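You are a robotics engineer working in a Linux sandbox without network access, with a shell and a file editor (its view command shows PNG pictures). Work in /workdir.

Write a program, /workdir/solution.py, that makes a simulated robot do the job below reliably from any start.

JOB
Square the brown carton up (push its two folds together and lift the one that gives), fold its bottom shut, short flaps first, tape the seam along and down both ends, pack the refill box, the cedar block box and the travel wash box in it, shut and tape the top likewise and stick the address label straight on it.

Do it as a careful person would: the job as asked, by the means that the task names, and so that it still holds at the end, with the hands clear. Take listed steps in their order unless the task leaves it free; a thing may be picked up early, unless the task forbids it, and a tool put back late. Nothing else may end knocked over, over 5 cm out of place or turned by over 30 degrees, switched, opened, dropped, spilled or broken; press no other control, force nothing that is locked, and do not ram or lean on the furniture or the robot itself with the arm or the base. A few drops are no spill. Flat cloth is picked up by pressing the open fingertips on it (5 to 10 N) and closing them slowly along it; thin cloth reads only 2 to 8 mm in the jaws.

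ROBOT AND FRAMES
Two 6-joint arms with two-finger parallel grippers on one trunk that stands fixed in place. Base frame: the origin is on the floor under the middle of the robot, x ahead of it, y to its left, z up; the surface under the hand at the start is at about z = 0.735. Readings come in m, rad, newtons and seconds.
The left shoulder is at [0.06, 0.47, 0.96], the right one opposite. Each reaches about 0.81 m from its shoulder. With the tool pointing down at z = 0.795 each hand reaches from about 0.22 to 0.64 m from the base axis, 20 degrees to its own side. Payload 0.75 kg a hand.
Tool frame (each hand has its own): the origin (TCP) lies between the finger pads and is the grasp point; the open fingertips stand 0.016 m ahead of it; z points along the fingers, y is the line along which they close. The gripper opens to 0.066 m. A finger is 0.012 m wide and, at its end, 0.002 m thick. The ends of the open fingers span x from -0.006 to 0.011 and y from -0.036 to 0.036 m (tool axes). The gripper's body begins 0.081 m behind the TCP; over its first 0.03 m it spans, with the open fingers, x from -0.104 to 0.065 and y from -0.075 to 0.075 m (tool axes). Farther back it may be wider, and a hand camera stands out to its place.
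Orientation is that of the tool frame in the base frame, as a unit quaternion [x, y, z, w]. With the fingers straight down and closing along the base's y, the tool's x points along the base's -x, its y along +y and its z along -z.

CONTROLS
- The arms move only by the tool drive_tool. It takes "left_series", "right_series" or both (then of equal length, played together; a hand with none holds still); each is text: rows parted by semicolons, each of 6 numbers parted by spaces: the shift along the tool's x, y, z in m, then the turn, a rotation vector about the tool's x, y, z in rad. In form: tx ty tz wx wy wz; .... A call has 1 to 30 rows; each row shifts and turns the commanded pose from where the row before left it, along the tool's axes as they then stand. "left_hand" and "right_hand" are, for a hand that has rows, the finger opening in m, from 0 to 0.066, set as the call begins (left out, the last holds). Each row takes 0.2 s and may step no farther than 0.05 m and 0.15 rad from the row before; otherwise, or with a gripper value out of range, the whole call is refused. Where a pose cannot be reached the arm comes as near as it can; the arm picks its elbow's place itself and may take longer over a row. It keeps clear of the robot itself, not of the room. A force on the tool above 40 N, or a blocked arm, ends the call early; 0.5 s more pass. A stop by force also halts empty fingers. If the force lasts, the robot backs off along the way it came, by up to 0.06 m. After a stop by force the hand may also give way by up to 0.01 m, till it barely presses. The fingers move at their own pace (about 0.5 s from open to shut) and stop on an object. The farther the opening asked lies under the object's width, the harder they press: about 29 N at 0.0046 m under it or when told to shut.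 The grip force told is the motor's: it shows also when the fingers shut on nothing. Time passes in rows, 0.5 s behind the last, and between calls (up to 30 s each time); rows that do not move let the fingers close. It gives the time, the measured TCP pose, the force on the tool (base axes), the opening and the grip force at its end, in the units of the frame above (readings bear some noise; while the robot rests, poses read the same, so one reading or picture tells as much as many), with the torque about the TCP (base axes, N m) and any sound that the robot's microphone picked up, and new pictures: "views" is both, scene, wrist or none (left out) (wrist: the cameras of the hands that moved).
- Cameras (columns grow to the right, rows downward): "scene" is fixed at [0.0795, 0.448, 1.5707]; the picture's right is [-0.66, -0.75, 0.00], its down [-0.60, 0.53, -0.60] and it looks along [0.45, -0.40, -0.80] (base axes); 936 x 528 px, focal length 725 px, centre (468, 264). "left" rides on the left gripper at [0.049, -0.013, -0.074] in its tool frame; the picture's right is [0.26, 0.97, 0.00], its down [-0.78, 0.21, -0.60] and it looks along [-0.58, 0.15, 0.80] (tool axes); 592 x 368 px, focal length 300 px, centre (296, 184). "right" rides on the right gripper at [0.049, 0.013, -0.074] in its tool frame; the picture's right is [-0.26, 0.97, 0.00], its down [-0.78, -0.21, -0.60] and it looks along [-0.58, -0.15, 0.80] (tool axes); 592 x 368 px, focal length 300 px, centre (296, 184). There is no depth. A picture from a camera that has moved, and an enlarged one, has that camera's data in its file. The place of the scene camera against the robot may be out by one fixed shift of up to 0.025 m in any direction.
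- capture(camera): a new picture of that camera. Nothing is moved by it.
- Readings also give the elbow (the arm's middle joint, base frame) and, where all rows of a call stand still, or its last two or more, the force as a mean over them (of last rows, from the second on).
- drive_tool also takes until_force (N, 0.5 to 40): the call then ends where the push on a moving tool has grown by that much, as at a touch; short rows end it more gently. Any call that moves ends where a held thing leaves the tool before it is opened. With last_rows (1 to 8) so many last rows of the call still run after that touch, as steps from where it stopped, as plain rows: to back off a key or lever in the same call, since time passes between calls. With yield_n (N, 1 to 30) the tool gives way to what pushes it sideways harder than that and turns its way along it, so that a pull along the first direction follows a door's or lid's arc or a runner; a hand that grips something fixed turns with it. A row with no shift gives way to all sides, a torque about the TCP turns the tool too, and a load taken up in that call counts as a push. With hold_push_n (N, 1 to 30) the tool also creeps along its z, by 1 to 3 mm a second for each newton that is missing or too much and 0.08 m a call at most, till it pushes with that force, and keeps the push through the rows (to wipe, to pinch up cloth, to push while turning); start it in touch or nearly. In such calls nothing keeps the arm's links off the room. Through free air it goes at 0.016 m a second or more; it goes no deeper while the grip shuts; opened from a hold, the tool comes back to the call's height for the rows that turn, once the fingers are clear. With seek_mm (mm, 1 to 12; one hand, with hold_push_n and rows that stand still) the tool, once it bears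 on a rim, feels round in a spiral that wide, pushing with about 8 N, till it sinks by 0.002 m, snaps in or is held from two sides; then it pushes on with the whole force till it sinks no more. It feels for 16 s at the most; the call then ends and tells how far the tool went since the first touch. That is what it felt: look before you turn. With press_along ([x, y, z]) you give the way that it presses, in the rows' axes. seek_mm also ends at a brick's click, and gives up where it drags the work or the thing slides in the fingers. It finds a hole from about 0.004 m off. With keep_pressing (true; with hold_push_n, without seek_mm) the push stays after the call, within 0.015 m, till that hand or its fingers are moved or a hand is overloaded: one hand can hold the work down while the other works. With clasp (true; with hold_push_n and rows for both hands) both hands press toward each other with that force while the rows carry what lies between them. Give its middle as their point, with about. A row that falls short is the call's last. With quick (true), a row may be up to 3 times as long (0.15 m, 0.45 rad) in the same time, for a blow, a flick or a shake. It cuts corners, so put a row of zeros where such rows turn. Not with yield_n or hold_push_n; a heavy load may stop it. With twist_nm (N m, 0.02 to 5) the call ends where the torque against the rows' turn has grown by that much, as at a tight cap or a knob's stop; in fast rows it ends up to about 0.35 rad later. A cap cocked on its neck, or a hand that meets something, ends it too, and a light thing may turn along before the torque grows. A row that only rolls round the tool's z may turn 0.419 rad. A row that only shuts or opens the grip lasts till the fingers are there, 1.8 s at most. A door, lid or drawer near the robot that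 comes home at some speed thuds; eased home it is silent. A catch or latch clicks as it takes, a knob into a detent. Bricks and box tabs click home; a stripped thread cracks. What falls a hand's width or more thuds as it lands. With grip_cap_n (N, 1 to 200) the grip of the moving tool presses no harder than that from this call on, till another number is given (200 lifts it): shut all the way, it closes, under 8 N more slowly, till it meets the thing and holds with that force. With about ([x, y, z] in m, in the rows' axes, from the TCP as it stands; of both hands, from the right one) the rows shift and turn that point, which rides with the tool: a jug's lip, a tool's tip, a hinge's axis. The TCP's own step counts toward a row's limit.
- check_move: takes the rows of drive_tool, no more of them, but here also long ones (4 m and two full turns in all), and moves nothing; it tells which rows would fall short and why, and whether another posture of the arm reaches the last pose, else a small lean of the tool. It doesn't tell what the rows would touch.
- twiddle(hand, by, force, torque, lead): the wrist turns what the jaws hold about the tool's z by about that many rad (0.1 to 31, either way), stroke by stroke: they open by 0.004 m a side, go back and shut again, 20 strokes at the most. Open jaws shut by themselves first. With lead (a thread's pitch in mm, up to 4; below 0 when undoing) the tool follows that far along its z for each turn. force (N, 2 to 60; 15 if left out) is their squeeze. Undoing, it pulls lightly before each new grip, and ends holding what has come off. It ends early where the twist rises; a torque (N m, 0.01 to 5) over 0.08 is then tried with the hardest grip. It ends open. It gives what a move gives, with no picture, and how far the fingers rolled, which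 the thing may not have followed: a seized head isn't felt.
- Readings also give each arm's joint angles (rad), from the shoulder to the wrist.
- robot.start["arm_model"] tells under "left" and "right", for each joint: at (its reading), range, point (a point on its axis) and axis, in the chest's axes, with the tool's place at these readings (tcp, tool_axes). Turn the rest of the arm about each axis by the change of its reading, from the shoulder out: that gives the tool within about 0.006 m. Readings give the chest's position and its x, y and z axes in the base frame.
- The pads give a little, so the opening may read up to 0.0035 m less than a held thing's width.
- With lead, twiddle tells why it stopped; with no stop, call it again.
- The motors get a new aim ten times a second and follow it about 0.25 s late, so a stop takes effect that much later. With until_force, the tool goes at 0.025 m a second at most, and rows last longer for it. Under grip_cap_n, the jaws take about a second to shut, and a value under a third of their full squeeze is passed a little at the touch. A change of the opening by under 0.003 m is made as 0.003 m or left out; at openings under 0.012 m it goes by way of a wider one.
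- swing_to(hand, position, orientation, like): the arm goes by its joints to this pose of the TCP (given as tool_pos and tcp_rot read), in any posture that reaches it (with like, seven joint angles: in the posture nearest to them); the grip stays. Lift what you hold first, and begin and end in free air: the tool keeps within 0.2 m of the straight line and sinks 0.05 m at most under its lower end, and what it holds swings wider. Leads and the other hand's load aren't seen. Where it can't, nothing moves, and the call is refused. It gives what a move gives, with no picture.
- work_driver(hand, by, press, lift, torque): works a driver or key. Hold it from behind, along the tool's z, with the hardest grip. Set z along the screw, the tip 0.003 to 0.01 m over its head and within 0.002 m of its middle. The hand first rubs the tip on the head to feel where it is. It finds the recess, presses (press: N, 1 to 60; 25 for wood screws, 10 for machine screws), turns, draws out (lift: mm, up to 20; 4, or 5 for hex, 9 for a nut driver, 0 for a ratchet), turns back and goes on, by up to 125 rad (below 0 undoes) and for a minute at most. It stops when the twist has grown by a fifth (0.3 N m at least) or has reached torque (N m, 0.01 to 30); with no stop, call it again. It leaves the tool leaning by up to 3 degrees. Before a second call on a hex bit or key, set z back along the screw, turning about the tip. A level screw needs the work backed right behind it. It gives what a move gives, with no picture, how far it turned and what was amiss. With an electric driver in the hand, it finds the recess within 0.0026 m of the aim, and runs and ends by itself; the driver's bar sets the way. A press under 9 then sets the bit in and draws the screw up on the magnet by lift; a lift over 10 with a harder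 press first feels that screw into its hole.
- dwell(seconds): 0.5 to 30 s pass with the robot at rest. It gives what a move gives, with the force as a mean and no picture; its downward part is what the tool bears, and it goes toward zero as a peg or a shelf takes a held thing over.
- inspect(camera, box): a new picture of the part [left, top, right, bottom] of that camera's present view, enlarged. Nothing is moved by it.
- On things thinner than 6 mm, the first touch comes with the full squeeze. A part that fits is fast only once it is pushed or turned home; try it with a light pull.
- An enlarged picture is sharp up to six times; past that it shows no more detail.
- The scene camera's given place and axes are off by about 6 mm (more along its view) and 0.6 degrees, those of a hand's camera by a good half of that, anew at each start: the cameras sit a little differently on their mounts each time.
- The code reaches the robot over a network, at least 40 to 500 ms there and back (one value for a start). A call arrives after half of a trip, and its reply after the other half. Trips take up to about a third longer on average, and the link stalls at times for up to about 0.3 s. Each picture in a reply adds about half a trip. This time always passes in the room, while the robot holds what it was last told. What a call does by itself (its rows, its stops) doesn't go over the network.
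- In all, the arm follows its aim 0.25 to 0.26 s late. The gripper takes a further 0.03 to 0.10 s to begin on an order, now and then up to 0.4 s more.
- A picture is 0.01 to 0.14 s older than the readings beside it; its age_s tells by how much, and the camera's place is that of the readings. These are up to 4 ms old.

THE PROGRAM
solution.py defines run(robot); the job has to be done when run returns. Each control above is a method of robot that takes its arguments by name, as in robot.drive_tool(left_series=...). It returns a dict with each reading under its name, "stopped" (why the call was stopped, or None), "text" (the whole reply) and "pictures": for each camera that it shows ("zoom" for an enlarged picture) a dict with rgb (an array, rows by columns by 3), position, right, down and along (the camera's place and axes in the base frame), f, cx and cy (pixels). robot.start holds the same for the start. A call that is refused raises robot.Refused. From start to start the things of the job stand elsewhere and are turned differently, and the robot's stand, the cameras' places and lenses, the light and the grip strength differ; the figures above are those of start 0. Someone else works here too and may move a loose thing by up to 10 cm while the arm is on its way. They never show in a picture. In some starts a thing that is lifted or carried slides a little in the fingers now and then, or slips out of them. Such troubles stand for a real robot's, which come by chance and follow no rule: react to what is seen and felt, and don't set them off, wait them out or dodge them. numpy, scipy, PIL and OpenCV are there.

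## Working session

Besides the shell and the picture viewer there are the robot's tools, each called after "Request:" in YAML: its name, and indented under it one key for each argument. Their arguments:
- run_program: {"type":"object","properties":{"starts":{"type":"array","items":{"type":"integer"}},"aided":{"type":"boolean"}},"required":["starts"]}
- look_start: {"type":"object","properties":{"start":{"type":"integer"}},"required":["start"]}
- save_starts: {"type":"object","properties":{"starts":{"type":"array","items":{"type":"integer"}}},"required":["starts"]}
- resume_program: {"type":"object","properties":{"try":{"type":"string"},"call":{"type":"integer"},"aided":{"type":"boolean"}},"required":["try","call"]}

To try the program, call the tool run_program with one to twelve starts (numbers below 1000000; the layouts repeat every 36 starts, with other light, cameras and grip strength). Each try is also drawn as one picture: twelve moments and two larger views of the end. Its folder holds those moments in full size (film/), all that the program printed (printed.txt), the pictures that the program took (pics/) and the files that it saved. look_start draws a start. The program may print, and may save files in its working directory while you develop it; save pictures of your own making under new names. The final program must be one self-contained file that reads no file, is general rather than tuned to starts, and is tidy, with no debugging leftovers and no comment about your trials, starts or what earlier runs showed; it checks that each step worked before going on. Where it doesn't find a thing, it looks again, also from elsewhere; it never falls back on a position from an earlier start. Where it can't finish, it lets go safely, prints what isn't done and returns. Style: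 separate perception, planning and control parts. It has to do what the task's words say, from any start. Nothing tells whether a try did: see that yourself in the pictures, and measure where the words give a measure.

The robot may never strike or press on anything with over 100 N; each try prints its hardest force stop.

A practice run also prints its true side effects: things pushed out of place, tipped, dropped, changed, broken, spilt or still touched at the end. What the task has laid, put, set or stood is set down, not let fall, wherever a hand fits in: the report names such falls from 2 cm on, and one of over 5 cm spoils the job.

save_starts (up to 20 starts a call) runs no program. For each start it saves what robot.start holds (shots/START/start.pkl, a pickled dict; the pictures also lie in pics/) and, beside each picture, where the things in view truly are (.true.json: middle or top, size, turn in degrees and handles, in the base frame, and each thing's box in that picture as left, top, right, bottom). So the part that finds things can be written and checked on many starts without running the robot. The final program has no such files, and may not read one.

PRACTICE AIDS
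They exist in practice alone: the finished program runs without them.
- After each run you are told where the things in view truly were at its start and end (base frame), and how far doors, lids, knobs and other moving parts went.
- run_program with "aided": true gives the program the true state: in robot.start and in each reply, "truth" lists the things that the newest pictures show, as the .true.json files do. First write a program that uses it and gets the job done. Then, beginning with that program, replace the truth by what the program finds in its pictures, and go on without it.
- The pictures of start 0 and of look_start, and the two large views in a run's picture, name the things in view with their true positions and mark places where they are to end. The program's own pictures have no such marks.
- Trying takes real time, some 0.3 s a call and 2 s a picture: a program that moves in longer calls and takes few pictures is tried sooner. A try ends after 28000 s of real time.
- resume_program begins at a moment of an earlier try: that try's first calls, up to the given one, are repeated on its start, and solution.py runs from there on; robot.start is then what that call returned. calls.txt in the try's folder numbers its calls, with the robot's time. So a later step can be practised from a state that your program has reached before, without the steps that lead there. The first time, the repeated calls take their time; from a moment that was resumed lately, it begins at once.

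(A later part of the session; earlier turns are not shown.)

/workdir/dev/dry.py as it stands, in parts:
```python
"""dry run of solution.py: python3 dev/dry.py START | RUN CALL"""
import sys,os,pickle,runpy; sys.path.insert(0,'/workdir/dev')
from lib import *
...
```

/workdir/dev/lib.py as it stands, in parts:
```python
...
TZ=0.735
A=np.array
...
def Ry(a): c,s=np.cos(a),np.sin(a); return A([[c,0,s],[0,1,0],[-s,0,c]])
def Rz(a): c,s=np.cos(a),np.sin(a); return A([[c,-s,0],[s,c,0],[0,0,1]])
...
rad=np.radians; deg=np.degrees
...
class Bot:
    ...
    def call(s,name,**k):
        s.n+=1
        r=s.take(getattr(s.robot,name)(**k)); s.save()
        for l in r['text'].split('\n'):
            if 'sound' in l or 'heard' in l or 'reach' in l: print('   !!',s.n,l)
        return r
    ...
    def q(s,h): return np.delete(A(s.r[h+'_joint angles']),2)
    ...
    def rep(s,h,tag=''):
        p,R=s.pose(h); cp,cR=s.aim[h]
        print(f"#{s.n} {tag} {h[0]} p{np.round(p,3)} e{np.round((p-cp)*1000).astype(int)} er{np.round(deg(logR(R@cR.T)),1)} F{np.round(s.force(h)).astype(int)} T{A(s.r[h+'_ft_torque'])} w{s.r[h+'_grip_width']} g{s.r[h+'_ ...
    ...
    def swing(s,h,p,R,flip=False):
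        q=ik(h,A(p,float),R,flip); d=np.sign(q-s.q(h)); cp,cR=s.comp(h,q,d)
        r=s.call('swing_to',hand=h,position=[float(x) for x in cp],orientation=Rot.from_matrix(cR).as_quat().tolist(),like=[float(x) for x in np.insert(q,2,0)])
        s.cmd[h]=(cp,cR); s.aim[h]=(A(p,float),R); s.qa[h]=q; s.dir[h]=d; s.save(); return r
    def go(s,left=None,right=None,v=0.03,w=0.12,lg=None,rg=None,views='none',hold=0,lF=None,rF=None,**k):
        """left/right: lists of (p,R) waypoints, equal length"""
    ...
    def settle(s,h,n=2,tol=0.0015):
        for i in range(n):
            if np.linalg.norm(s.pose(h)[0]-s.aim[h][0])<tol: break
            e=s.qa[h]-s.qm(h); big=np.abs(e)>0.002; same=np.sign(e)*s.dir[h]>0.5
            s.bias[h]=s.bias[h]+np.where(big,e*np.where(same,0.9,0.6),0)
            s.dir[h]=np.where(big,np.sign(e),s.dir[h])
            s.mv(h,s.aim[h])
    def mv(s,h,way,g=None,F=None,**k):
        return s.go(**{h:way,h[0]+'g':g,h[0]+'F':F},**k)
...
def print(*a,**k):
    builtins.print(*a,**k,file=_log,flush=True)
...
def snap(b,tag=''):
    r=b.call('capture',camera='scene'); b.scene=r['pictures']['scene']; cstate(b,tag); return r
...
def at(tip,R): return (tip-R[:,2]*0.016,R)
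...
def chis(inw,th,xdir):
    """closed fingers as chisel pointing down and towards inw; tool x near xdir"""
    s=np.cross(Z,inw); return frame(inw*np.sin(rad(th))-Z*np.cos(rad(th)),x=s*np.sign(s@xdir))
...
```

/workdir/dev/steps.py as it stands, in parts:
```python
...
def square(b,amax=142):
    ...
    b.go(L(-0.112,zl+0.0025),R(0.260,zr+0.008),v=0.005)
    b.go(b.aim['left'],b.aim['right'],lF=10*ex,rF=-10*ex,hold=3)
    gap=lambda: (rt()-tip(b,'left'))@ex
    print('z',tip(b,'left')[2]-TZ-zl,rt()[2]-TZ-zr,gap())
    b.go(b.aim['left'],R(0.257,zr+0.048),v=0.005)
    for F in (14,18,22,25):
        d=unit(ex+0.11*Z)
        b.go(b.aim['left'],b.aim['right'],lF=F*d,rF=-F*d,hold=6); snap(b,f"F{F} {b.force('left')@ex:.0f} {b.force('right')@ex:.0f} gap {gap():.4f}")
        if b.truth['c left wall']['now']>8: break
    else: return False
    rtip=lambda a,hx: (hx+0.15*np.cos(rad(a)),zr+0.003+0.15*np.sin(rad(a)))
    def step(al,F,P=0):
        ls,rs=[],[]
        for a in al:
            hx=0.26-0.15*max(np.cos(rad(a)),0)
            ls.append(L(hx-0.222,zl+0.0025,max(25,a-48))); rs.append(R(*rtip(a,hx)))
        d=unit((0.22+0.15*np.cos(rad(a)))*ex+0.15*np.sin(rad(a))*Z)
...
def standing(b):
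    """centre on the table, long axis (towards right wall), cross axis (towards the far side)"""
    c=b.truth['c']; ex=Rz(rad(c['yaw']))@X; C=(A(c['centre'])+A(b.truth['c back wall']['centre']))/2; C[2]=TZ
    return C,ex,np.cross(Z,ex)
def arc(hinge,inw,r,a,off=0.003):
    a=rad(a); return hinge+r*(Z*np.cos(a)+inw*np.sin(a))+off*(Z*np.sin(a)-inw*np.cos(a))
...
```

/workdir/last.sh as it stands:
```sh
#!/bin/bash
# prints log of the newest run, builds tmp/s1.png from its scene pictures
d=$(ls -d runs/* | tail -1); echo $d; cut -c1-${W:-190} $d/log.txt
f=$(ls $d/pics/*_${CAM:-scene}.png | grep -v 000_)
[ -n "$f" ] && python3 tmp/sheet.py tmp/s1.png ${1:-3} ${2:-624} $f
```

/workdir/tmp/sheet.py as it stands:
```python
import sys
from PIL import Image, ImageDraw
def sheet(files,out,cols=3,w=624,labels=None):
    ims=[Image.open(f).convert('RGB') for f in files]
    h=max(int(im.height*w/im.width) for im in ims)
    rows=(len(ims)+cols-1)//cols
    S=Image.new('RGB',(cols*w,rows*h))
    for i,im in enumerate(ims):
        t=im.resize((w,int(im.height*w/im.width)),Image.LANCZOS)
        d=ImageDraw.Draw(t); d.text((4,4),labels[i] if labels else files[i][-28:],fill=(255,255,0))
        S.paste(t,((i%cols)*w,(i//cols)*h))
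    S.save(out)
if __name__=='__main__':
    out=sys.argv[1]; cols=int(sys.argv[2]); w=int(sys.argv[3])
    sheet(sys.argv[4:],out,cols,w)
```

View /workdir/tmp/s1.png

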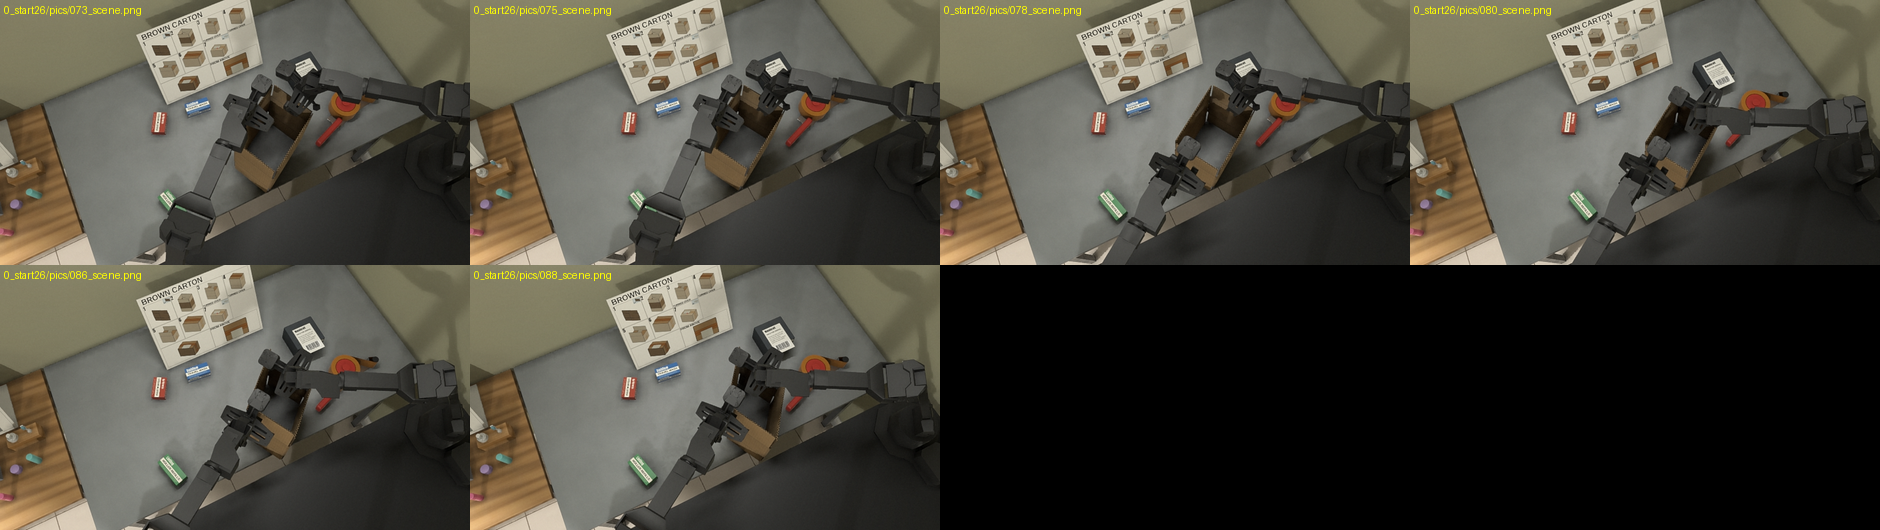

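```bash
cd /workdir && cat > solution.py <<'EOF'
import sys; sys.path.insert(0,'/workdir/dev')
from lib import *
from steps import *
def run(robot):
    b=Bot(robot,('030_start26',64))
    C,ex,ey=standing(b); zh=0.2025
    h='left'; hg=A(b.truth['c left wall']['centre']); hg[2]=TZ+zh; ex=Rz(rad(-2.8))@ex
    def P(r,a,off,th):
        R=chis(ex,th,-X); o=ex*np.cos(rad(th))+Z*np.sin(rad(th))
        return at(arc(hg,ex,r,a,off)+0.033*o,R)
    b.mv(h,[P(0.11,0,0.04,0),P(0.11,0,0.015,0)],g=0.066); b.settle(h); b.mv(h,P(0.05,0,0.015,0)); b.settle(h); snap(b)
    b.call('capture',camera='left')
    for al in ((0,10),(20,),(30,40),(50,60),(70,80,90)):
        b.mv(h,[P(0.05,a,0.002,np.interp(a,[30,90],[0,25])) for a in al],v=0.008)
        b.rep('left',al[-1]); snap(b)
        if b.truth['c left wall']['now']<72: break
    b.call('dwell',seconds=5); snap(b)
EOF
python3 dev/dry.py 030_start26 64
```

```text
dry ok
```

Request:
resume_program:
  try: "030_start26"
  call: 64
  aided: true

```text
start 26: the program ran to its end; ended at 107 s after 18 calls; force stops 0; side effects: parcel left bottom is still touched; parcel right bottom is still touched; picture: runs/031_start26/film.png
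truly, at the start (base frame, m): brown carton middle [0.435, 0.12, 0.737], turned -90.0 degrees; refill box middle [0.344, 0.383, 0.755], turned -164.0 degrees; brown carton inside top [0.375, 0.12, 0.813], turned -90.0 degrees; cedar block box middle [0.652, 0.31, 0.75], turned 152.0 degrees; travel wash box middle [0.649, 0.154, 0.752], turned -96.0 degrees; address label middle [0.565, -0.275, 0.81], turned -90.0 degrees; brown carton back bottom flap middle [0.331, -0.03, 0.746], turned to 0.0 degrees (shut 90.0, open 0.0); brown carton back wall middle [0.435, -0.03, 0.746], turned to 178.0 degrees (shut 90.0, open 0.0); brown carton front bottom flap middle [0.331, 0.12, 0.737], turned to 0.0 degrees (shut 90.0, open 0.0); brown carton left bottom flap middle [0.335, 0.155, 0.743], turned to 0.0 degrees (shut 90.0, open 0.0); brown carton back top flap middle [0.539, -0.03, 0.746], turned to 0.0 degrees (shut 90.0, open 0.0); brown carton left wall middle [0.435, 0.155, 0.743], turned to 2.0 degrees (shut 90.0, open 0.0); red tape gun middle [0.383, -0.316, 0.764], turned -70.0 degrees; brown carton left top flap middle [0.535, 0.155, 0.743], turned to 0.0 degrees (shut 90.0, open 0.0); brown carton front top flap middle [0.539, 0.12, 0.737], turned to 0.0 degrees (shut 90.0, open 0.0); label feeder middle [0.591, -0.275, 0.772], turned -90.0 degrees
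truly, at the end (base frame, m): brown carton middle [0.303, -0.048, 0.876], turned -56.0 degrees; refill box middle [0.344, 0.383, 0.755], turned -164.0 degrees; brown carton inside top [0.367, -0.006, 0.936], turned -56.0 degrees; cedar block box middle [0.652, 0.31, 0.75], turned 152.0 degrees; travel wash box middle [0.649, 0.154, 0.752], turned -96.0 degrees; address label middle [0.565, -0.275, 0.81], turned -90.0 degrees; brown carton right bottom flap middle [0.423, -0.089, 0.973], turned to 26.1 degrees (shut 90.0, open 0.0); brown carton left bottom flap middle [0.31, 0.08, 0.976], turned to 5.6 degrees (shut 90.0, open 0.0); brown carton left wall middle [0.308, 0.083, 0.876], turned to 85.9 degrees (shut 90.0, open 0.0); brown carton right wall middle [0.432, -0.103, 0.876], turned to 85.9 degrees (shut 90.0, open 0.0); brown carton front bottom flap middle [0.303, -0.048, 0.98], turned to 0.2 degrees (shut 90.0, open 0.0); brown carton back bottom flap middle [0.437, 0.028, 0.98], turned to 0.2 degrees (shut 90.0, open 0.0); brown carton back wall middle [0.437, 0.028, 0.876], turned to 94.1 degrees (shut 90.0, open 0.0); brown carton left top flap middle [0.308, 0.083, 0.777], turned to 0.0 degrees (shut 90.0, open 0.0); brown carton right top flap middle [0.432, -0.104, 0.777], turned to -0.0 degrees (shut 90.0, open 0.0); brown carton front top flap middle [0.304, -0.048, 0.773], turned to 1.1 degrees (shut 90.0, open 0.0)
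truly, parts that move: brown carton back bottom flap turns from 90 (shut) to 0 (open) degrees: 0 at the start, -2.4 to 0.2 on the way, 0.2 at the end; brown carton back wall turns from 90 (shut) to 0 (open) degrees: 178 at the start, 92.7 to 178 on the way, 94.1 at the end; brown carton front bottom flap turns from 90 (shut) to 0 (open) degrees: 0 at the start, 0 to 0.2 on the way, 0.2 at the end; brown carton left bottom flap turns from 90 (shut) to 0 (open) degrees: 0 at the start, 0 to 9.9 on the way, 5.6 at the end; brown carton back top flap turns from 90 (shut) to 0 (open) degrees: 0 at the start, 0 to 0.6 on the way, 0.3 at the end; brown carton left wall turns from 90 (shut) to 0 (open) degrees: 2 at the start, 2 to 87.3 on the way, 85.9 at the end; brown carton left top flap turns from 90 (shut) to 0 (open) degrees: 0 at the start, 0 to 0 on the way, 0 at the end; brown carton front top flap turns from 90 (shut) to 0 (open) degrees: 0 at the start, 0 to 1.2 on the way, 1.1 at the end
```

```bash
cd /workdir && ./last.sh 4 470
```

```text
runs/031_start26
  #69  C[0.297, -0.04, 0.877] y-57.0 t90 bw=92.8 ftf=1.2 lw=87.2 rbf=23.9 rw=87.2
   !! 71 left hand out of reach, approached as far as the arm can: row 3 (row 3: the arm would meet the other arm; short by 0.004 m and 0.0 rad)
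#71 10 l p[0.318 0.068 1.005] e[-4 10  2] er[-0.4 -0.2  0.2] F[-4  6 -2] T[-0.03 -0.03 -0.04] w0.0655 g0 
  #72  C[0.297, -0.04, 0.877] y-57.0 t90 bw=92.7 ftf=1.2 lw=87.3 rw=87.3
   !! 73 left hand out of reach, approached as far as the arm can: row 1 (row 1: the arm would meet the other arm; short by 0.004 m and 0.0 rad)
#73 20 l p[0.318 0.068 1.005] e[-8 18  4] er[-0.4 -0.2  0.2] F[-3  5 -2] T[-0.04 -0.07 -0.02] w0.0655 g0 
  #74  C[0.297, -0.04, 0.877] y-57.0 t90 bw=92.7 ftf=1.2 lw=87.3 rw=87.3
   !! 75 left hand out of reach, approached as far as the arm can: row 1 (row 1: the arm would meet the other arm; short by 0.004 m and 0.0 rad)
#75 40 l p[0.318 0.068 1.005] e[-15  30   9] er[3.2 1.9 0.2] F[-3  5 -1] T[-0.02 -0.05 -0.04] w0.0655 g0 
  #76  C[0.297, -0.04, 0.877] y-57.0 t90 bw=92.7 ftf=1.2 lw=87.3 rw=87.3
#77 60 l p[0.321 0.061 0.998] e[-17  30  11] er[3.9 2.4 0.1] F[ 1 -3  5] T[0.22 0.12 0.01] w0.066 g1 
  #78  C[0.297, -0.041, 0.876] y-57.0 t90 bw=92.8 ftf=1.2 lbf=9.9 lw=87.2 rw=87.2
#79 90 l p[0.323 0.062 0.98 ] e[-16  33  12] er[3.7 2.4 0. ] F[-2  2  6] T[ 0.36  0.27 -0.03] w0.066 g1 
  #80  C[0.303, -0.048, 0.876] y-56.0 t90 bw=94.1 ftf=1.2 lbf=7.2 lw=85.9 rw=85.9
  #82  C[0.303, -0.048, 0.876] y-56.0 t90 bw=94.1 ftf=1.1 lbf=5.6 lw=85.9 rw=85.9
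```

View /workdir/tmp/s1.png

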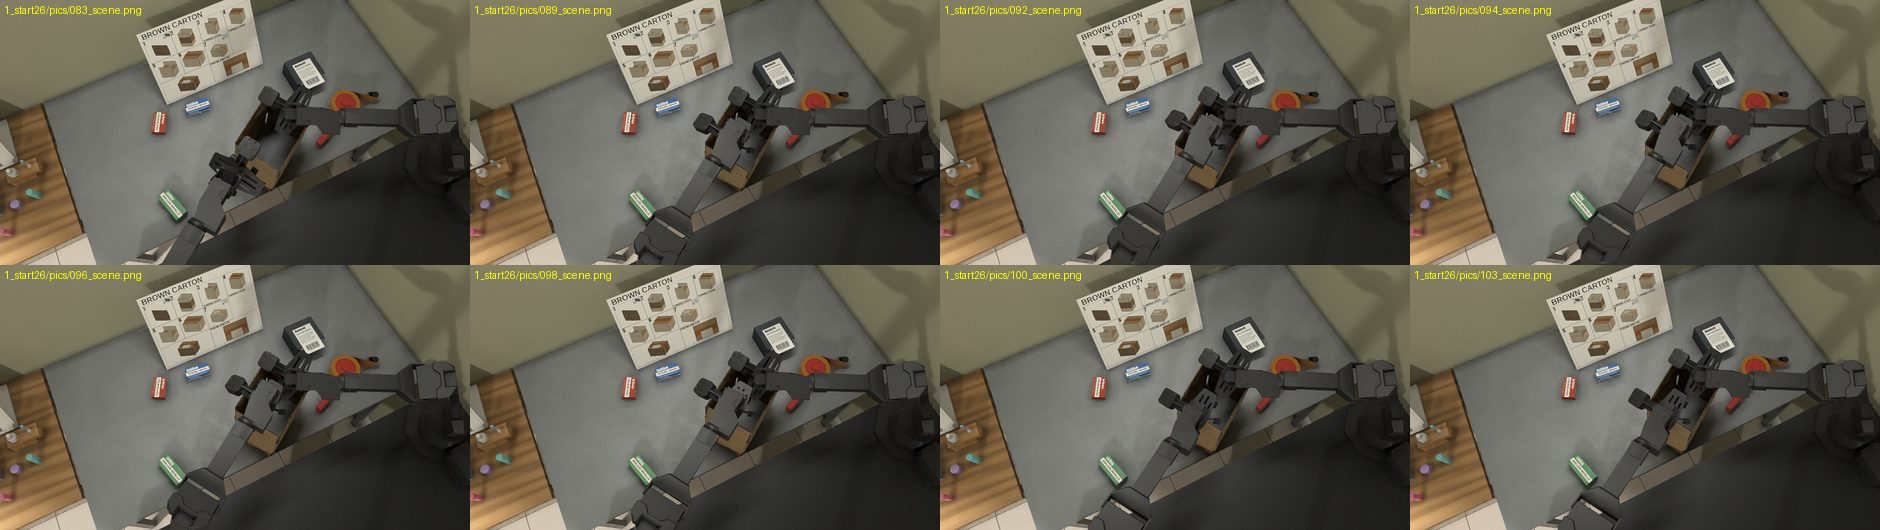

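```bash
cd /workdir && cat > solution.py <<'EOF'
import sys; sys.path.insert(0,'/workdir/dev')
from lib import *
from steps import *
def run(robot):
    b=Bot(robot,('030_start26',62))
    C,ex,ey=standing(b); zh=0.2025
    h='left'; hg=A(b.truth['c left wall']['centre']); hg[2]=TZ+zh; ex=Rz(rad(-2.8))@ex
    def P(r,a,off,th):
        R=chis(ex,th,-X); o=ex*np.cos(rad(th))+Z*np.sin(rad(th))
        return at(arc(hg,ex,r,a,off)+0.033*o,R)
    b.mv(h,[P(0.11,0,0.04,0),P(0.11,0,0.015,0)],g=0.066); b.settle(h); b.mv(h,P(0.05,0,0.015,0)); b.settle(h); snap(b)
    for al in ((0,10),(20,),(30,40),(50,60),(70,80,90),(100,110),(120,130,140)):
        b.mv(h,[P(0.05,a,0.002,np.interp(a,[10,90],[0,38])) for a in al],v=0.008)
        b.rep('left',al[-1]); snap(b)
        if b.truth['c left wall']['now']<72: break
    b.mv(h,[P(0.05,a,0.01,38) for a in (120,100,80,60,30)]); snap(b)
    b.call('dwell',seconds=5); snap(b)
EOF
python3 dev/dry.py 030_start26 62
```

```text
dry ok
```

Request:
resume_program:
  try: "030_start26"
  call: 62
  aided: true

```text
start 26: the program ran to its end; ended at 109 s after 22 calls; force stops 0; side effects: parcel right bottom is still touched; picture: runs/032_start26/film.png
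truly, at the start (base frame, m): brown carton middle [0.435, 0.12, 0.737], turned -90.0 degrees; refill box middle [0.344, 0.383, 0.755], turned -164.0 degrees; brown carton inside top [0.375, 0.12, 0.813], turned -90.0 degrees; cedar block box middle [0.652, 0.31, 0.75], turned 152.0 degrees; travel wash box middle [0.649, 0.154, 0.752], turned -96.0 degrees; address label middle [0.565, -0.275, 0.81], turned -90.0 degrees; brown carton back bottom flap middle [0.331, -0.03, 0.746], turned to 0.0 degrees (shut 90.0, open 0.0); brown carton back wall middle [0.435, -0.03, 0.746], turned to 178.0 degrees (shut 90.0, open 0.0); brown carton front bottom flap middle [0.331, 0.12, 0.737], turned to 0.0 degrees (shut 90.0, open 0.0); brown carton left bottom flap middle [0.335, 0.155, 0.743], turned to 0.0 degrees (shut 90.0, open 0.0); brown carton back top flap middle [0.539, -0.03, 0.746], turned to 0.0 degrees (shut 90.0, open 0.0); brown carton left wall middle [0.435, 0.155, 0.743], turned to 2.0 degrees (shut 90.0, open 0.0); red tape gun middle [0.383, -0.316, 0.764], turned -70.0 degrees; brown carton left top flap middle [0.535, 0.155, 0.743], turned to 0.0 degrees (shut 90.0, open 0.0); brown carton front top flap middle [0.539, 0.12, 0.737], turned to 0.0 degrees (shut 90.0, open 0.0); label feeder middle [0.591, -0.275, 0.772], turned -90.0 degrees
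truly, at the end (base frame, m): brown carton middle [0.299, -0.043, 0.876], turned -57.0 degrees; refill box middle [0.344, 0.383, 0.755], turned -164.0 degrees; brown carton inside top [0.363, -0.001, 0.936], turned -57.0 degrees; cedar block box middle [0.652, 0.31, 0.75], turned 152.0 degrees; travel wash box middle [0.649, 0.154, 0.752], turned -96.0 degrees; address label middle [0.565, -0.275, 0.81], turned -90.0 degrees; brown carton right bottom flap middle [0.426, -0.098, 0.976], turned to -0.6 degrees (shut 90.0, open 0.0); brown carton left bottom flap middle [0.321, 0.06, 0.955], turned to 64.4 degrees (shut 90.0, open 0.0); brown carton right wall middle [0.426, -0.098, 0.876], turned to 87.4 degrees (shut 90.0, open 0.0); brown carton front bottom flap middle [0.298, -0.044, 0.98], turned to -1.5 degrees (shut 90.0, open 0.0); brown carton back bottom flap middle [0.431, 0.035, 0.98], turned to 0.2 degrees (shut 90.0, open 0.0); brown carton left wall middle [0.304, 0.09, 0.876], turned to 87.4 degrees (shut 90.0, open 0.0); brown carton back wall middle [0.431, 0.035, 0.876], turned to 92.6 degrees (shut 90.0, open 0.0); brown carton right top flap middle [0.426, -0.098, 0.777], turned to -0.0 degrees (shut 90.0, open 0.0); brown carton left top flap middle [0.304, 0.09, 0.777], turned to 0.0 degrees (shut 90.0, open 0.0); brown carton back top flap middle [0.43, 0.035, 0.773], turned to 1.0 degrees (shut 90.0, open 0.0)
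truly, parts that move: brown carton back bottom flap turns from 90 (shut) to 0 (open) degrees: 0 at the start, -2.4 to 0.2 on the way, 0.2 at the end; brown carton back wall turns from 90 (shut) to 0 (open) degrees: 178 at the start, 92.6 to 178 on the way, 92.6 at the end; brown carton front bottom flap turns from 90 (shut) to 0 (open) degrees: 0 at the start, -2.1 to 0.2 on the way, -1.5 at the end; brown carton left bottom flap turns from 90 (shut) to 0 (open) degrees: 0 at the start, 0 to 116.2 on the way, 64.4 at the end; brown carton back top flap turns from 90 (shut) to 0 (open) degrees: 0 at the start, 0 to 1 on the way, 1 at the end; brown carton left wall turns from 90 (shut) to 0 (open) degrees: 2 at the start, 2 to 87.4 on the way, 87.4 at the end; brown carton left top flap turns from 90 (shut) to 0 (open) degrees: 0 at the start, 0 to 0 on the way, 0 at the end; brown carton front top flap turns from 90 (shut) to 0 (open) degrees: 0 at the start, 0 to 1.2 on the way, 0.6 at the end
```

```bash
cd /workdir && ./last.sh 4 470
```

```text
runs/032_start26
  #66  C[0.3, -0.042, 0.876] y-57.0 t90 bw=92.8 ftf=1.0 lw=87.2 rw=87.2
#67 10 l p[0.326 0.058 1.003] e[0 2 0] er[ 0.2 -0.2 -0.1] F[-5  8 -2] T[-0.03  0.04 -0.07] w0.066 g1 
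  #68  C[0.3, -0.044, 0.877] y-57.0 t90 bw=92.7 ftf=1.0 lbf=5.9 lw=87.3 rw=87.3
#69 20 l p[0.33  0.051 1.003] e[ 0  2 -1] er[ 0.7 -0.1 -0.1] F[ 2 -3  4] T[ 0.24  0.14 -0.04] w0.066 g1 
  #70  C[0.302, -0.046, 0.876] y-57.0 t90 bw=92.9 ftf=1.0 lbf=13.1 lw=87.1 rbf=0.5 rw=87.1
#71 40 l p[0.332 0.042 1.004] e[-3  2  3] er[0.4 0.3 0.1] F[ 1 -3  5] T[0.28 0.14 0.02] w0.066 g1 
  #72  C[0.301, -0.048, 0.877] y-56.0 t90 btf=0.7 bw=93.6 ftf=1.0 lbf=30.3 lw=86.4 rbf=0.6 rw=86.4
#73 60 l p[0.337 0.034 0.998] e[-2  1  6] er[-0.2 -0.3 -0.3] F[ 1 -1  5] T[0.19 0.17 0.04] w0.0659 g0 
  #74  C[0.301, -0.048, 0.876] y-56.0 t90 btf=0.7 bw=93.6 fbf=-0.5 ftf=0.9 lbf=51.6 lw=86.4 rbf=0.5 rw=86.4
#75 90 l p[0.339 0.034 0.986] e[-1  1 13] er[-0.9 -0.9 -0.1] F[0 0 7] T[ 0.27  0.17 -0.02] w0.0653 g0 
  #76  C[0.302, -0.049, 0.876] y-56.0 t90 btf=0.7 bw=92.9 fbf=-2.1 ftf=0.9 lbf=77.9 lw=87.1 rbf=0.8 rw=87.1
#77 110 l p[0.338 0.035 0.958] e[0 0 3] er[-0.6 -0.5 -0.1] F[-1 -2  6] T[0.06 0.11 0.06] w0.065 g0 
  #78  C[0.303, -0.049, 0.876] y-56.0 t90 btf=0.8 bw=92.6 fbf=-1.5 ftf=0.8 lbf=114.2 lw=87.4 rbf=0.8 rw=87.4
#79 140 l p[0.336 0.04  0.956] e[ 5 -7 23] er[-2.9 -1.8  0.3] F[ 5 -8 11] T[0.33 0.38 0.01] w0.0634 g0 
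  #80  C[0.3, -0.045, 0.876] y-57.0 t90 btf=1.0 bw=92.7 fbf=-1.5 ftf=0.6 lbf=116.2 lw=87.3 rw=87.3
  #82  C[0.299, -0.043, 0.876] y-57.0 t90 btf=1.0 bw=92.6 fbf=-1.5 ftf=0.6 lbf=64.4 lw=87.4 rbf=-0.6 rw=87.4
  #84  C[0.299, -0.043, 0.876] y-57.0 t90 btf=1.0 bw=92.6 fbf=-1.5 lbf=64.4 lw=87.4 rbf=-0.6 rw=87.4
```

```bash
cd /workdir
cat >> dev/steps.py <<'EOF'
def lean(inw,th,side,eta):
    """closing axis in the plane of inw and Z, leaning outward by th and towards side (tool +x) by eta"""
    R=chis(inw,th,side); return R@Ry(-rad(eta))
def short_flaps(b,C,ex,zh,amax=122,xs=None):
    ey=np.cross(Z,ex); inw={'left':ex,'right':-ex}; w=0.04
    def P(h,r,a,off,th):
        o=inw[h]*np.cos(rad(th))+Z*np.sin(rad(th))
        return at(arc(C-inw[h]*0.1115+zh*Z,inw[h],r,a,off)+w/2*o,lean(inw[h],th,-ey,ETA[h]))
    ETA={'left':0,'right':np.interp(ex[0],[0.5,0.8],[0,10])}
    for h in H: b.swing(h,*P(h,0.10,0,0.015,0))
    b.go(P('left',0.10,0,0.015,0),P('right',0.10,0,0.015,0),lg=w,rg=w)
    b.go(P('left',0.052,0,0.015,0),P('right',0.052,0,0.015,0))
    for h in H: b.settle(h)
    r=lambda a: np.interp(a,[0,70,110],[0.052,0.052,0.043]); th=lambda a: np.interp(a,[10,100],[0,48])
    for al in ((0,10,20),(30,40,50),(60,70,80,90),(100,110),(amax,)):
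        F=np.interp(al[-1],[0,60],[2,5]); n=lambda h: F*(inw[h]*np.cos(rad(al[-1]))-Z*np.sin(rad(al[-1])))
        b.go(*[[P(h,r(a),a,0.002,th(a)) for a in al] for h in H],v=0.01,lF=n('left'),rF=n('right'))
        b.rep('left',al[-1]); b.rep('right'); snap(b)
        if b.truth['c left wall']['now']<70: return False
    b.go(*[[P(h,0.045,a,0.008,48) for a in (100,80,60)]+[P(h,0.09,0,0.02,30)] for h in H],v=0.015,lF=0*Z,rF=0*Z); snap(b)
    return True
def long_flaps(b,C,ex,zh):
    ey=np.cross(Z,ex); inw={'left':-ey,'right':ey}
    def P(h,r,a,off=0.003,s=0,th=35,w=0):
        o=inw[h]*np.cos(rad(th))+Z*np.sin(rad(th))
        return at(arc(C-inw[h]*0.0765+zh*Z+s*ex,inw[h],r,a,off)+w/2*o,lean(inw[h],th,-ex if h=='left' else ex,25 if h=='left' else 0))
    for h in H: b.swing(h,*P(h,0.10,0,0.03))
    b.go(*[P(h,0.06,0,0.02) for h in H],lg=0,rg=0)
    for h in H: b.settle(h)
    r=lambda a: np.interp(a,[20,70],[0.06,0.043])
    for al in ((0,10),(20,),(30,40,50),(60,70),(80,90)):
        F=np.interp(al[-1],[0,60],[3,7]); n=lambda h: F*(inw[h]*np.cos(rad(al[-1]))-Z*np.sin(rad(al[-1])))
        b.go(*[[P(h,r(a),a) for a in al] for h in H],v=0.008,lF=n('left'),rF=n('right'))
        b.rep('left',al[-1]); b.rep('right'); snap(b)
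    return P
EOF
cat > solution.py <<'EOF'
import sys; sys.path.insert(0,'/workdir/dev')
from lib import *
from steps import *
def run(robot):
    b=Bot(robot,('028_start26',58))
    C,ex,ey=standing(b)
    if not short_flaps(b,C,ex,0.2025): return
    C,ex,ey=standing(b)
    long_flaps(b,C,ex,0.2065)
EOF
python3 dev/dry.py 028_start26 58
```

```text
dry ok
```

Request:
resume_program:
  try: "028_start26"
  call: 58
  aided: true

```text
start 26: the program ran to its end; ended at 115 s after 35 calls; force stops 1, the hardest at 40 N; side effects: parcel is still touched; parcel back bottom is still touched; picture: runs/033_start26/film.png
truly, at the start (base frame, m): brown carton middle [0.435, 0.12, 0.737], turned -90.0 degrees; refill box middle [0.344, 0.383, 0.755], turned -164.0 degrees; brown carton inside top [0.375, 0.12, 0.813], turned -90.0 degrees; cedar block box middle [0.652, 0.31, 0.75], turned 152.0 degrees; travel wash box middle [0.649, 0.154, 0.752], turned -96.0 degrees; address label middle [0.565, -0.275, 0.81], turned -90.0 degrees; brown carton back bottom flap middle [0.331, -0.03, 0.746], turned to 0.0 degrees (shut 90.0, open 0.0); brown carton back wall middle [0.435, -0.03, 0.746], turned to 178.0 degrees (shut 90.0, open 0.0); brown carton front bottom flap middle [0.331, 0.12, 0.737], turned to 0.0 degrees (shut 90.0, open 0.0); brown carton left bottom flap middle [0.335, 0.155, 0.743], turned to 0.0 degrees (shut 90.0, open 0.0); brown carton back top flap middle [0.539, -0.03, 0.746], turned to 0.0 degrees (shut 90.0, open 0.0); brown carton left wall middle [0.435, 0.155, 0.743], turned to 2.0 degrees (shut 90.0, open 0.0); red tape gun middle [0.383, -0.316, 0.764], turned -70.0 degrees; brown carton left top flap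 middle [0.535, 0.155, 0.743], turned to 0.0 degrees (shut 90.0, open 0.0); brown carton front top flap middle [0.539, 0.12, 0.737], turned to 0.0 degrees (shut 90.0, open 0.0); label feeder middle [0.591, -0.275, 0.772], turned -90.0 degrees
truly, at the end (base frame, m): brown carton middle [0.341, -0.069, 0.876], turned -52.0 degrees; refill box middle [0.344, 0.383, 0.755], turned -164.0 degrees; cedar block box middle [0.652, 0.31, 0.75], turned 152.0 degrees; travel wash box middle [0.649, 0.154, 0.752], turned -96.0 degrees; address label middle [0.565, -0.275, 0.81], turned -90.0 degrees; brown carton front bottom flap middle [0.342, -0.068, 0.98], turned to 1.5 degrees (shut 90.0, open 0.0); brown carton back bottom flap middle [0.461, 0.023, 0.98], turned to 4.7 degrees (shut 90.0, open 0.0); brown carton left bottom flap middle [0.354, 0.041, 0.958], turned to 58.4 degrees (shut 90.0, open 0.0); brown carton right bottom flap middle [0.45, -0.085, 0.958], turned to 59.0 degrees (shut 90.0, open 0.0); brown carton back wall middle [0.463, 0.025, 0.876], turned to 90.3 degrees (shut 90.0, open 0.0); brown carton left wall middle [0.334, 0.067, 0.876], turned to 89.7 degrees (shut 90.0, open 0.0); brown carton right wall middle [0.47, -0.111, 0.876], turned to 89.7 degrees (shut 90.0, open 0.0); brown carton front top flap middle [0.341, -0.069, 0.773], turned to -0.8 degrees (shut 90.0, open 0.0); brown carton left top flap middle [0.334, 0.067, 0.777], turned to 0.0 degrees (shut 90.0, open 0.0); brown carton right top flap middle [0.47, -0.111, 0.777], turned to -0.0 degrees (shut 90.0, open 0.0); brown carton back top flap middle [0.463, 0.025, 0.773], turned to 0.2 degrees (shut 90.0, open 0.0)
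truly, parts that move: brown carton back bottom flap turns from 90 (shut) to 0 (open) degrees: 0 at the start, -2.4 to 5 on the way, 4.7 at the end; brown carton back wall turns from 90 (shut) to 0 (open) degrees: 178 at the start, 90.1 to 178 on the way, 90.3 at the end; brown carton front bottom flap turns from 90 (shut) to 0 (open) degrees: 0 at the start, -1.6 to 2.9 on the way, 1.5 at the end; brown carton left bottom flap turns from 90 (shut) to 0 (open) degrees: 0 at the start, 0 to 108.1 on the way, 58.4 at the end; brown carton back top flap turns from 90 (shut) to 0 (open) degrees: 0 at the start, -3 to 1.2 on the way, 0.2 at the end; brown carton left wall turns from 90 (shut) to 0 (open) degrees: 2 at the start, 2 to 89.9 on the way, 89.7 at the end; brown carton left top flap turns from 90 (shut) to 0 (open) degrees: 0 at the start, 0 to 0 on the way, 0 at the end; brown carton front top flap turns from 90 (shut) to 0 (open) degrees: 0 at the start, -0.8 to 1.7 on the way, -0.8 at the end
```

```bash
cd /workdir && ./last.sh 4 470
```

```text
runs/033_start26
#65 20 l p[0.298 0.002 1.006] e[-3 -1  1] er[-0.   1.  -0.2] F[ 1 -5  4] T[ 0.06  0.2  -0.1 ] w0.0404 g2 
#65  r p[ 0.435 -0.093  1.   ] e[ 8 -8 -4] er[-1.1 -0.6 -1.1] F[ 1 -7 -2] T[-0.07 -0.18 -0.08] w0.0411 g3 
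  #66  C[0.313, -0.1, 0.877] y-35.0 t90 bw=95.0 ftf=1.3 lbf=22.0 lw=85.0 rbf=14.4 rw=85.0
#67 50 l p[ 0.309 -0.006  0.997] e[-6 -1  2] er[ 0.1  0.9 -0.2] F[ 0 -4  4] T[ 0.07  0.2  -0.09] w0.04 g1 
#67  r p[ 0.421 -0.082  0.993] e[ 8 -6 -2] er[-0.4 -0.8 -0.6] F[ 4 -1  6] T[-0.11 -0.24 -0.05] w0.0406 g2 
  #68  C[0.313, -0.099, 0.876] y-36.0 t90 bbf=-1.7 btf=0.7 bw=94.6 fbf=-1.6 ftf=0.8 lbf=49.3 lw=85.4 rbf=50.1 rw=85.4
#69 90 l p[ 0.312 -0.005  0.967] e[-3  1  2] er[-0.   0.5  0.3] F[ 3 -7  4] T[0.   0.03 0.  ] w0.0387 g0 
#69  r p[ 0.417 -0.078  0.963] e[ 4 -3 -1] er[-0.4 -0.7 -0.5] F[2 1 5] T[-0.05 -0.06 -0.06] w0.0396 g0 
  #70  C[0.314, -0.099, 0.876] y-36.0 t90 bbf=-1.5 btf=1.2 bw=92.4 fbf=-1.5 lbf=91.6 lw=87.6 rbf=97.6 rw=87.6
#71 110 l p[ 0.308 -0.001  0.953] e[0 0 3] er[-0.2 -0.  -0. ] F[ 2 -5  8] T[0.31 0.12 0.12] w0.0381 g0 
#71  r p[ 0.42  -0.081  0.956] e[ 0 -1  6] er[ 0.4 -0.5 -0.5] F[-6 -1  9] T[-0.3  -0.14 -0.1 ] w0.0384 g0 
  #72  C[0.314, -0.099, 0.876] y-37.0 t90 bbf=-1.5 bw=92.2 fbf=-1.5 lbf=108.1 lw=87.8 rbf=108.0 rw=87.8
#73 122 l p[ 0.309 -0.     0.953] e[ 4 -1 11] er[-0.7 -1.   0.2] F[ 3  1 15] T[ 0.45  0.37 -0.24] w0.0373 g0 
#73  r p[ 0.421 -0.081  0.956] e[-2  1 14] er[ 1.  -0.5 -0.1] F[-10  -2  16] T[-0.6  -0.29 -0.39] w0.0369 g0 
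  #74  C[0.315, -0.099, 0.876] y-37.0 t90 bbf=-1.5 bw=92.2 fbf=-1.5 ftf=-0.5 lbf=107.2 lw=87.8 rbf=107.6 rw=87.8
  #76  C[0.313, -0.101, 0.876] y-37.0 t90 bbf=-1.5 bw=92.3 fbf=-1.5 ftf=0.8 lbf=58.6 lw=87.7 rbf=59.1 rw=87.7
#84 10 l p[0.391 0.017 1.01 ] e[-12  -8  -3] er[ 0.3  0.  -1.6] F[-3  3 -1] T[-0.01  0.02 -0.07] w0.0 g20 
#84  r p[ 0.317 -0.104  1.013] e[ 2 -1 -1] er[-0.1 -0.1 -0.3] F[-4 -4 -1] T[ 0.08 -0.06 -0.01] w0.0 g19 
  #85  C[0.337, -0.053, 0.876] y-53.0 t90 bbf=-1.5 btf=1.2 bw=93.7 fbf=-1.4 ftf=0.7 lbf=58.4 lw=86.3 rbf=58.8 rw=86.3
#86 20 l p[0.388 0.011 1.008] e[-9 -6 -2] er[ 0.4 -0.3 -1.1] F[-3  5  0] T[ 0.16  0.02 -0.08] w0.0 g20 
#86  r p[ 0.323 -0.097  1.008] e[ 3 -2 -4] er[-0.4  0.2 -0.4] F[-4 -3 -1] T[-0.12  0.03 -0.03] w0.0 g20 
  #87  C[0.336, -0.057, 0.876] y-53.0 t90 bbf=-1.3 bw=93.7 fbf=-1.4 ftf=0.9 lbf=58.4 lw=86.3 rbf=58.8 rw=86.3
#88 50 l p[0.386 0.    1.009] e[ 1 -2 21] er[-1.6 -2.2 -0.4] F[ 2  5 25] T[ 2.34 -0.34  0.29] w0.0 g20 
#88  r p[ 0.333 -0.085  0.98 ] e[ 1 -4 -9] er[-1.1  0.8 -0.3] F[-5 -5  0] T[-0.11  0.04  0.02] w0.0 g19 
  #89  C[0.335, -0.068, 0.876] y-53.0 t90 bbf=2.4 btf=-3.0 bw=91.7 fbf=2.2 ftf=1.7 lbf=58.4 lw=88.3 rbf=58.9 rw=88.3
#90 70 l p[ 0.39  -0.002  1.007] e[ 7 -1 36] er[-2.7 -3.9 -0.3] F[ 2  5 34] T[ 2.99 -0.36  0.11] w0.0 g20 
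#90  r p[ 0.333 -0.085  0.961] e[ -1  -7 -11] er[-1.4  1.1 -0.7] F[ 0 -1  3] T[-0.09  0.08  0.01] w0.0 g20 
  #91  C[0.338, -0.071, 0.876] y-53.0 t90 bbf=5.0 btf=-2.3 bw=90.1 fbf=2.9 ftf=1.7 lbf=58.4 lw=89.9 rbf=59.0 rw=89.9
STOP stopped in row 2 (left hand): the force on the tool passed its limit at 40 N (the readings are from after the stop); the commanded pose is now the measured one
#92 90 l p[0.4   0.002 1.005] e[0 0 0] er[-3.6 -5.5  0.7] F[0 0 2] T[ 0.28  0.02 -0.05] w0.0 g0 STOP
#92  r p[ 0.335 -0.083  0.949] e[0 0 0] er[-1.   0.5 -0.6] F[0 1 2] T[-0.07 -0.06 -0.04] w0.0 g20 STOP
  #93  C[0.341, -0.069, 0.876] y-52.0 t90 bbf=4.8 bw=90.2 fbf=1.5 ftf=-0.8 lbf=58.4 lw=89.8 rbf=59.0 rw=89.8
```

```bash
cd /workdir
python3 - <<'EOF'
s=open('/workdir/dev/steps.py').read()
s=s.replace("    for h in H: b.swing(h,*P(h,0.10,0,0.03))\n","    b.go(*[[(b.aim[h][0]+0.02*Z,b.aim[h][1]),P(h,0.115,0,0.03)] for h in H])\n")
open('/workdir/dev/steps.py','w').write(s)
EOF
cat > solution.py <<'EOF'
import sys; sys.path.insert(0,'/workdir/dev')
from lib import *
from steps import *
def run(robot):
    b=Bot(robot,('033_start26',76))
    C,ex,ey=standing(b)
    print(b.q('left'),b.q('right'))
    long_flaps(b,C,ex,0.2065)
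EOF
python3 dev/dry.py 033_start26 76
```

```text
Traceback (most recent call last):
  File "/workdir/dev/dry.py", line 44, in <module>
    runpy.run_path('/workdir/solution.py')['run'](Dry(sys.argv[1:])); sys.stdout.write('dry ok\n')
    ~~~~~~~~~~~~~~~~~~~~~~~~~~~~~~~~~~~~~~~~~~~~~^^^^^^^^^^^^^^^^^^^
  File "/workdir/solution.py", line 8, in run
    long_flaps(b,C,ex,0.2065)
    ~~~~~~~~~~^^^^^^^^^^^^^^^
  File "/workdir/dev/steps.py", line 79, in long_flaps
    b.go(*[[(b.aim[h][0]+0.02*Z,b.aim[h][1]),P(h,0.115,0,0.03)] for h in H])
    ~~~~^^^^^^^^^^^^^^^^^^^^^^^^^^^^^^^^^^^^^^^^^^^^^^^^^^^^^^^^^^^^^^^^^^^^
  File "/workdir/dev/lib.py", line 135, in go
    q=ikn(h,p,R,q0)
  File "/workdir/dev/lib.py", line 64, in ikn
    if q is None: raise ValueError(f'unreachable {h} {p}')
                  ^^^^^^^^^^^^^^^^^^^^^^^^^^^^^^^^^^^^^^^^
ValueError: unreachable right [ 0.4646 -0.1101  1.0711]
```

```bash
cd /workdir && python3 - <<'EOF'
s=open('/workdir/dev/steps.py').read()
s=s.replace("    b.go(*[[(b.aim[h][0]+0.02*Z,b.aim[h][1]),P(h,0.115,0,0.03)] for h in H])\n","    b.go(*[P(h,0.10,0,0.03) for h in H])\n")
open('/workdir/dev/steps.py','w').write(s)
EOF
python3 dev/dry.py 033_start26 76
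```

```text
dry ok
```

Request:
resume_program:
  try: "033_start26"
  call: 76
  aided: true

```text
start 26: the program ran to its end; ended at 115 s after 14 calls; force stops 0; side effects: parcel back bottom is still touched; parcel front bottom is still touched; picture: runs/034_start26/film.png
truly, at the start (base frame, m): brown carton middle [0.435, 0.12, 0.737], turned -90.0 degrees; refill box middle [0.344, 0.383, 0.755], turned -164.0 degrees; brown carton inside top [0.375, 0.12, 0.813], turned -90.0 degrees; cedar block box middle [0.652, 0.31, 0.75], turned 152.0 degrees; travel wash box middle [0.649, 0.154, 0.752], turned -96.0 degrees; address label middle [0.565, -0.275, 0.81], turned -90.0 degrees; brown carton back bottom flap middle [0.331, -0.03, 0.746], turned to 0.0 degrees (shut 90.0, open 0.0); brown carton back wall middle [0.435, -0.03, 0.746], turned to 178.0 degrees (shut 90.0, open 0.0); brown carton front bottom flap middle [0.331, 0.12, 0.737], turned to 0.0 degrees (shut 90.0, open 0.0); brown carton left bottom flap middle [0.335, 0.155, 0.743], turned to 0.0 degrees (shut 90.0, open 0.0); brown carton back top flap middle [0.539, -0.03, 0.746], turned to 0.0 degrees (shut 90.0, open 0.0); brown carton left wall middle [0.435, 0.155, 0.743], turned to 2.0 degrees (shut 90.0, open 0.0); red tape gun middle [0.383, -0.316, 0.764], turned -70.0 degrees; brown carton left top flap middle [0.535, 0.155, 0.743], turned to 0.0 degrees (shut 90.0, open 0.0); brown carton front top flap middle [0.539, 0.12, 0.737], turned to 0.0 degrees (shut 90.0, open 0.0); label feeder middle [0.591, -0.275, 0.772], turned -90.0 degrees
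truly, at the end (base frame, m): brown carton middle [0.348, -0.079, 0.877], turned -45.0 degrees; refill box middle [0.344, 0.383, 0.755], turned -164.0 degrees; brown carton inside top [0.402, -0.024, 0.936], turned -45.0 degrees; cedar block box middle [0.652, 0.31, 0.75], turned 152.0 degrees; travel wash box middle [0.649, 0.154, 0.752], turned -96.0 degrees; address label middle [0.565, -0.275, 0.81], turned -90.0 degrees; brown carton front bottom flap middle [0.349, -0.078, 0.98], turned to 2.0 degrees (shut 90.0, open 0.0); brown carton back bottom flap middle [0.454, 0.028, 0.98], turned to 5.0 degrees (shut 90.0, open 0.0); brown carton left bottom flap middle [0.345, 0.031, 0.958], turned to 58.6 degrees (shut 90.0, open 0.0); brown carton back wall middle [0.456, 0.03, 0.877], turned to 90.1 degrees (shut 90.0, open 0.0); brown carton right bottom flap middle [0.458, -0.08, 0.958], turned to 59.1 degrees (shut 90.0, open 0.0); brown carton left wall middle [0.322, 0.054, 0.877], turned to 89.9 degrees (shut 90.0, open 0.0); brown carton right wall middle [0.482, -0.103, 0.876], turned to 89.9 degrees (shut 90.0, open 0.0); brown carton front top flap middle [0.349, -0.078, 0.773], turned to 2.5 degrees (shut 90.0, open 0.0); brown carton left top flap middle [0.322, 0.054, 0.777], turned to -0.0 degrees (shut 90.0, open 0.0); brown carton back top flap middle [0.456, 0.031, 0.773], turned to -0.6 degrees (shut 90.0, open 0.0)
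truly, parts that move: brown carton back bottom flap turns from 90 (shut) to 0 (open) degrees: 0 at the start, -1.7 to 5.1 on the way, 5 at the end; brown carton back wall turns from 90 (shut) to 0 (open) degrees: 178 at the start, 90.1 to 178 on the way, 90.1 at the end; brown carton front bottom flap turns from 90 (shut) to 0 (open) degrees: 0 at the start, -1.6 to 5.2 on the way, 2 at the end; brown carton left bottom flap turns from 90 (shut) to 0 (open) degrees: 0 at the start, 0 to 108.1 on the way, 58.6 at the end; brown carton back top flap turns from 90 (shut) to 0 (open) degrees: 0 at the start, -0.6 to 8.5 on the way, -0.6 at the end; brown carton left wall turns from 90 (shut) to 0 (open) degrees: 2 at the start, 2 to 89.9 on the way, 89.9 at the end; brown carton left top flap turns from 90 (shut) to 0 (open) degrees: 0 at the start, 0 to 0 on the way, -0 at the end; brown carton front top flap turns from 90 (shut) to 0 (open) degrees: 0 at the start, -1.3 to 2.9 on the way, 2.5 at the end
```

```bash
cd /workdir && ./last.sh 3 600
```

```text
runs/034_start26
[ 1.274  0.15   1.499 -0.36   1.103  2.354] [ 0.527  0.801  0.442  0.578  1.894 -0.213]
#81 10 l p[0.411 0.035 1.013] e[ 9 10  0] er[ 0.5 -0.6  1. ] F[ 1 11  1] T[ 0.04 -0.08 -0.02] w0.0 g19 
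#81  r p[ 0.314 -0.105  1.014] e[ 0 -1  0] er[-0.5  0.4 -0.2] F[ -9 -12   2] T[ 0.01 -0.04 -0.16] w0.0 g20 
  #82  C[0.318, -0.098, 0.876] y-39.0 t90 bbf=5.1 btf=3.1 bw=90.1 fbf=5.1 ftf=0.4 lbf=58.8 lw=89.9 rbf=59.1 rw=89.9
#83 20 l p[0.42  0.038 1.012] e[23 21  1] er[ 0.6 -1.3  2.5] F[ 1 16  3] T[ 0.17 -0.02 -0.11] w0.0 g20 
#83  r p[ 0.319 -0.098  1.013] e[-1 -3  1] er[-0.5  0.4 -0.2] F[-13 -17   6] T[-0.11  0.01 -0.14] w0.0 g20 
  #84  C[0.323, -0.091, 0.876] y-41.0 t90 bbf=5.1 btf=5.3 bw=90.1 fbf=5.2 ftf=-1.3 lbf=58.8 lw=89.9 rbf=59.1 rw=89.9
STOP stopped in row 6 (left hand): the arm was blocked; the commanded pose is now the measured one
#85 50 l p[0.439 0.047 1.011] e[0 0 0] er[-0.6 -2.7  6.3] F[0 1 2] T[-0.26  0.06 -0.15] w0.0 g20 STOP
#85  r p[ 0.331 -0.086  1.009] e[0 0 0] er[ 1.1 -0.4 -0.4] F[0 2 0] T[ 0.02 -0.06 -0.02] w0.0 g20 STOP
  #86  C[0.336, -0.083, 0.881] y-43.0 t92 bbf=5.1 btf=7.8 bw=90.1 fbf=5.0 ftf=-0.5 lbf=58.9 lw=89.9 rbf=59.1 rw=89.9
STOP stopped in row 12 (left hand): the arm was blocked; the commanded pose is now the measured one
#87 70 l p[0.445 0.046 1.012] e[0 0 0] er[-1.3 -3.5  7.2] F[-1  2 -1] T[-0.19 -0.09  0.02] w0.0 g20 STOP
#87  r p[ 0.329 -0.083  0.986] e[0 0 0] er[-0.8 -0.1  0.1] F[ 0 -1 -1] T[ 0.03 -0.02  0.02] w0.0 g20 STOP
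  #88  C[0.343, -0.081, 0.876] y-43.0 t90 bbf=4.4 bw=90.2 fbf=2.5 ftf=0.9 lbf=58.6 lw=89.8 rbf=59.0 rw=89.8
STOP stopped in row 13 (left hand): the arm was blocked; the commanded pose is now the measured one
#89 90 l p[0.452 0.046 1.012] e[0 0 0] er[-3.6 -3.7  8.6] F[-2  3  0] T[-0.15 -0.01 -0.07] w0.0 g21 STOP
#89  r p[ 0.328 -0.079  0.965] e[0 0 0] er[-0.6  1.1  0.1] F[ 0  1 -1] T[ 0.07 -0.02 -0.02] w0.0 g19 STOP
  #90  C[0.348, -0.079, 0.877] y-45.0 t90 bbf=5.0 btf=-0.6 bw=90.1 fbf=2.0 ftf=2.5 lbf=58.6 lw=89.9 rbf=59.1 rw=89.9
```

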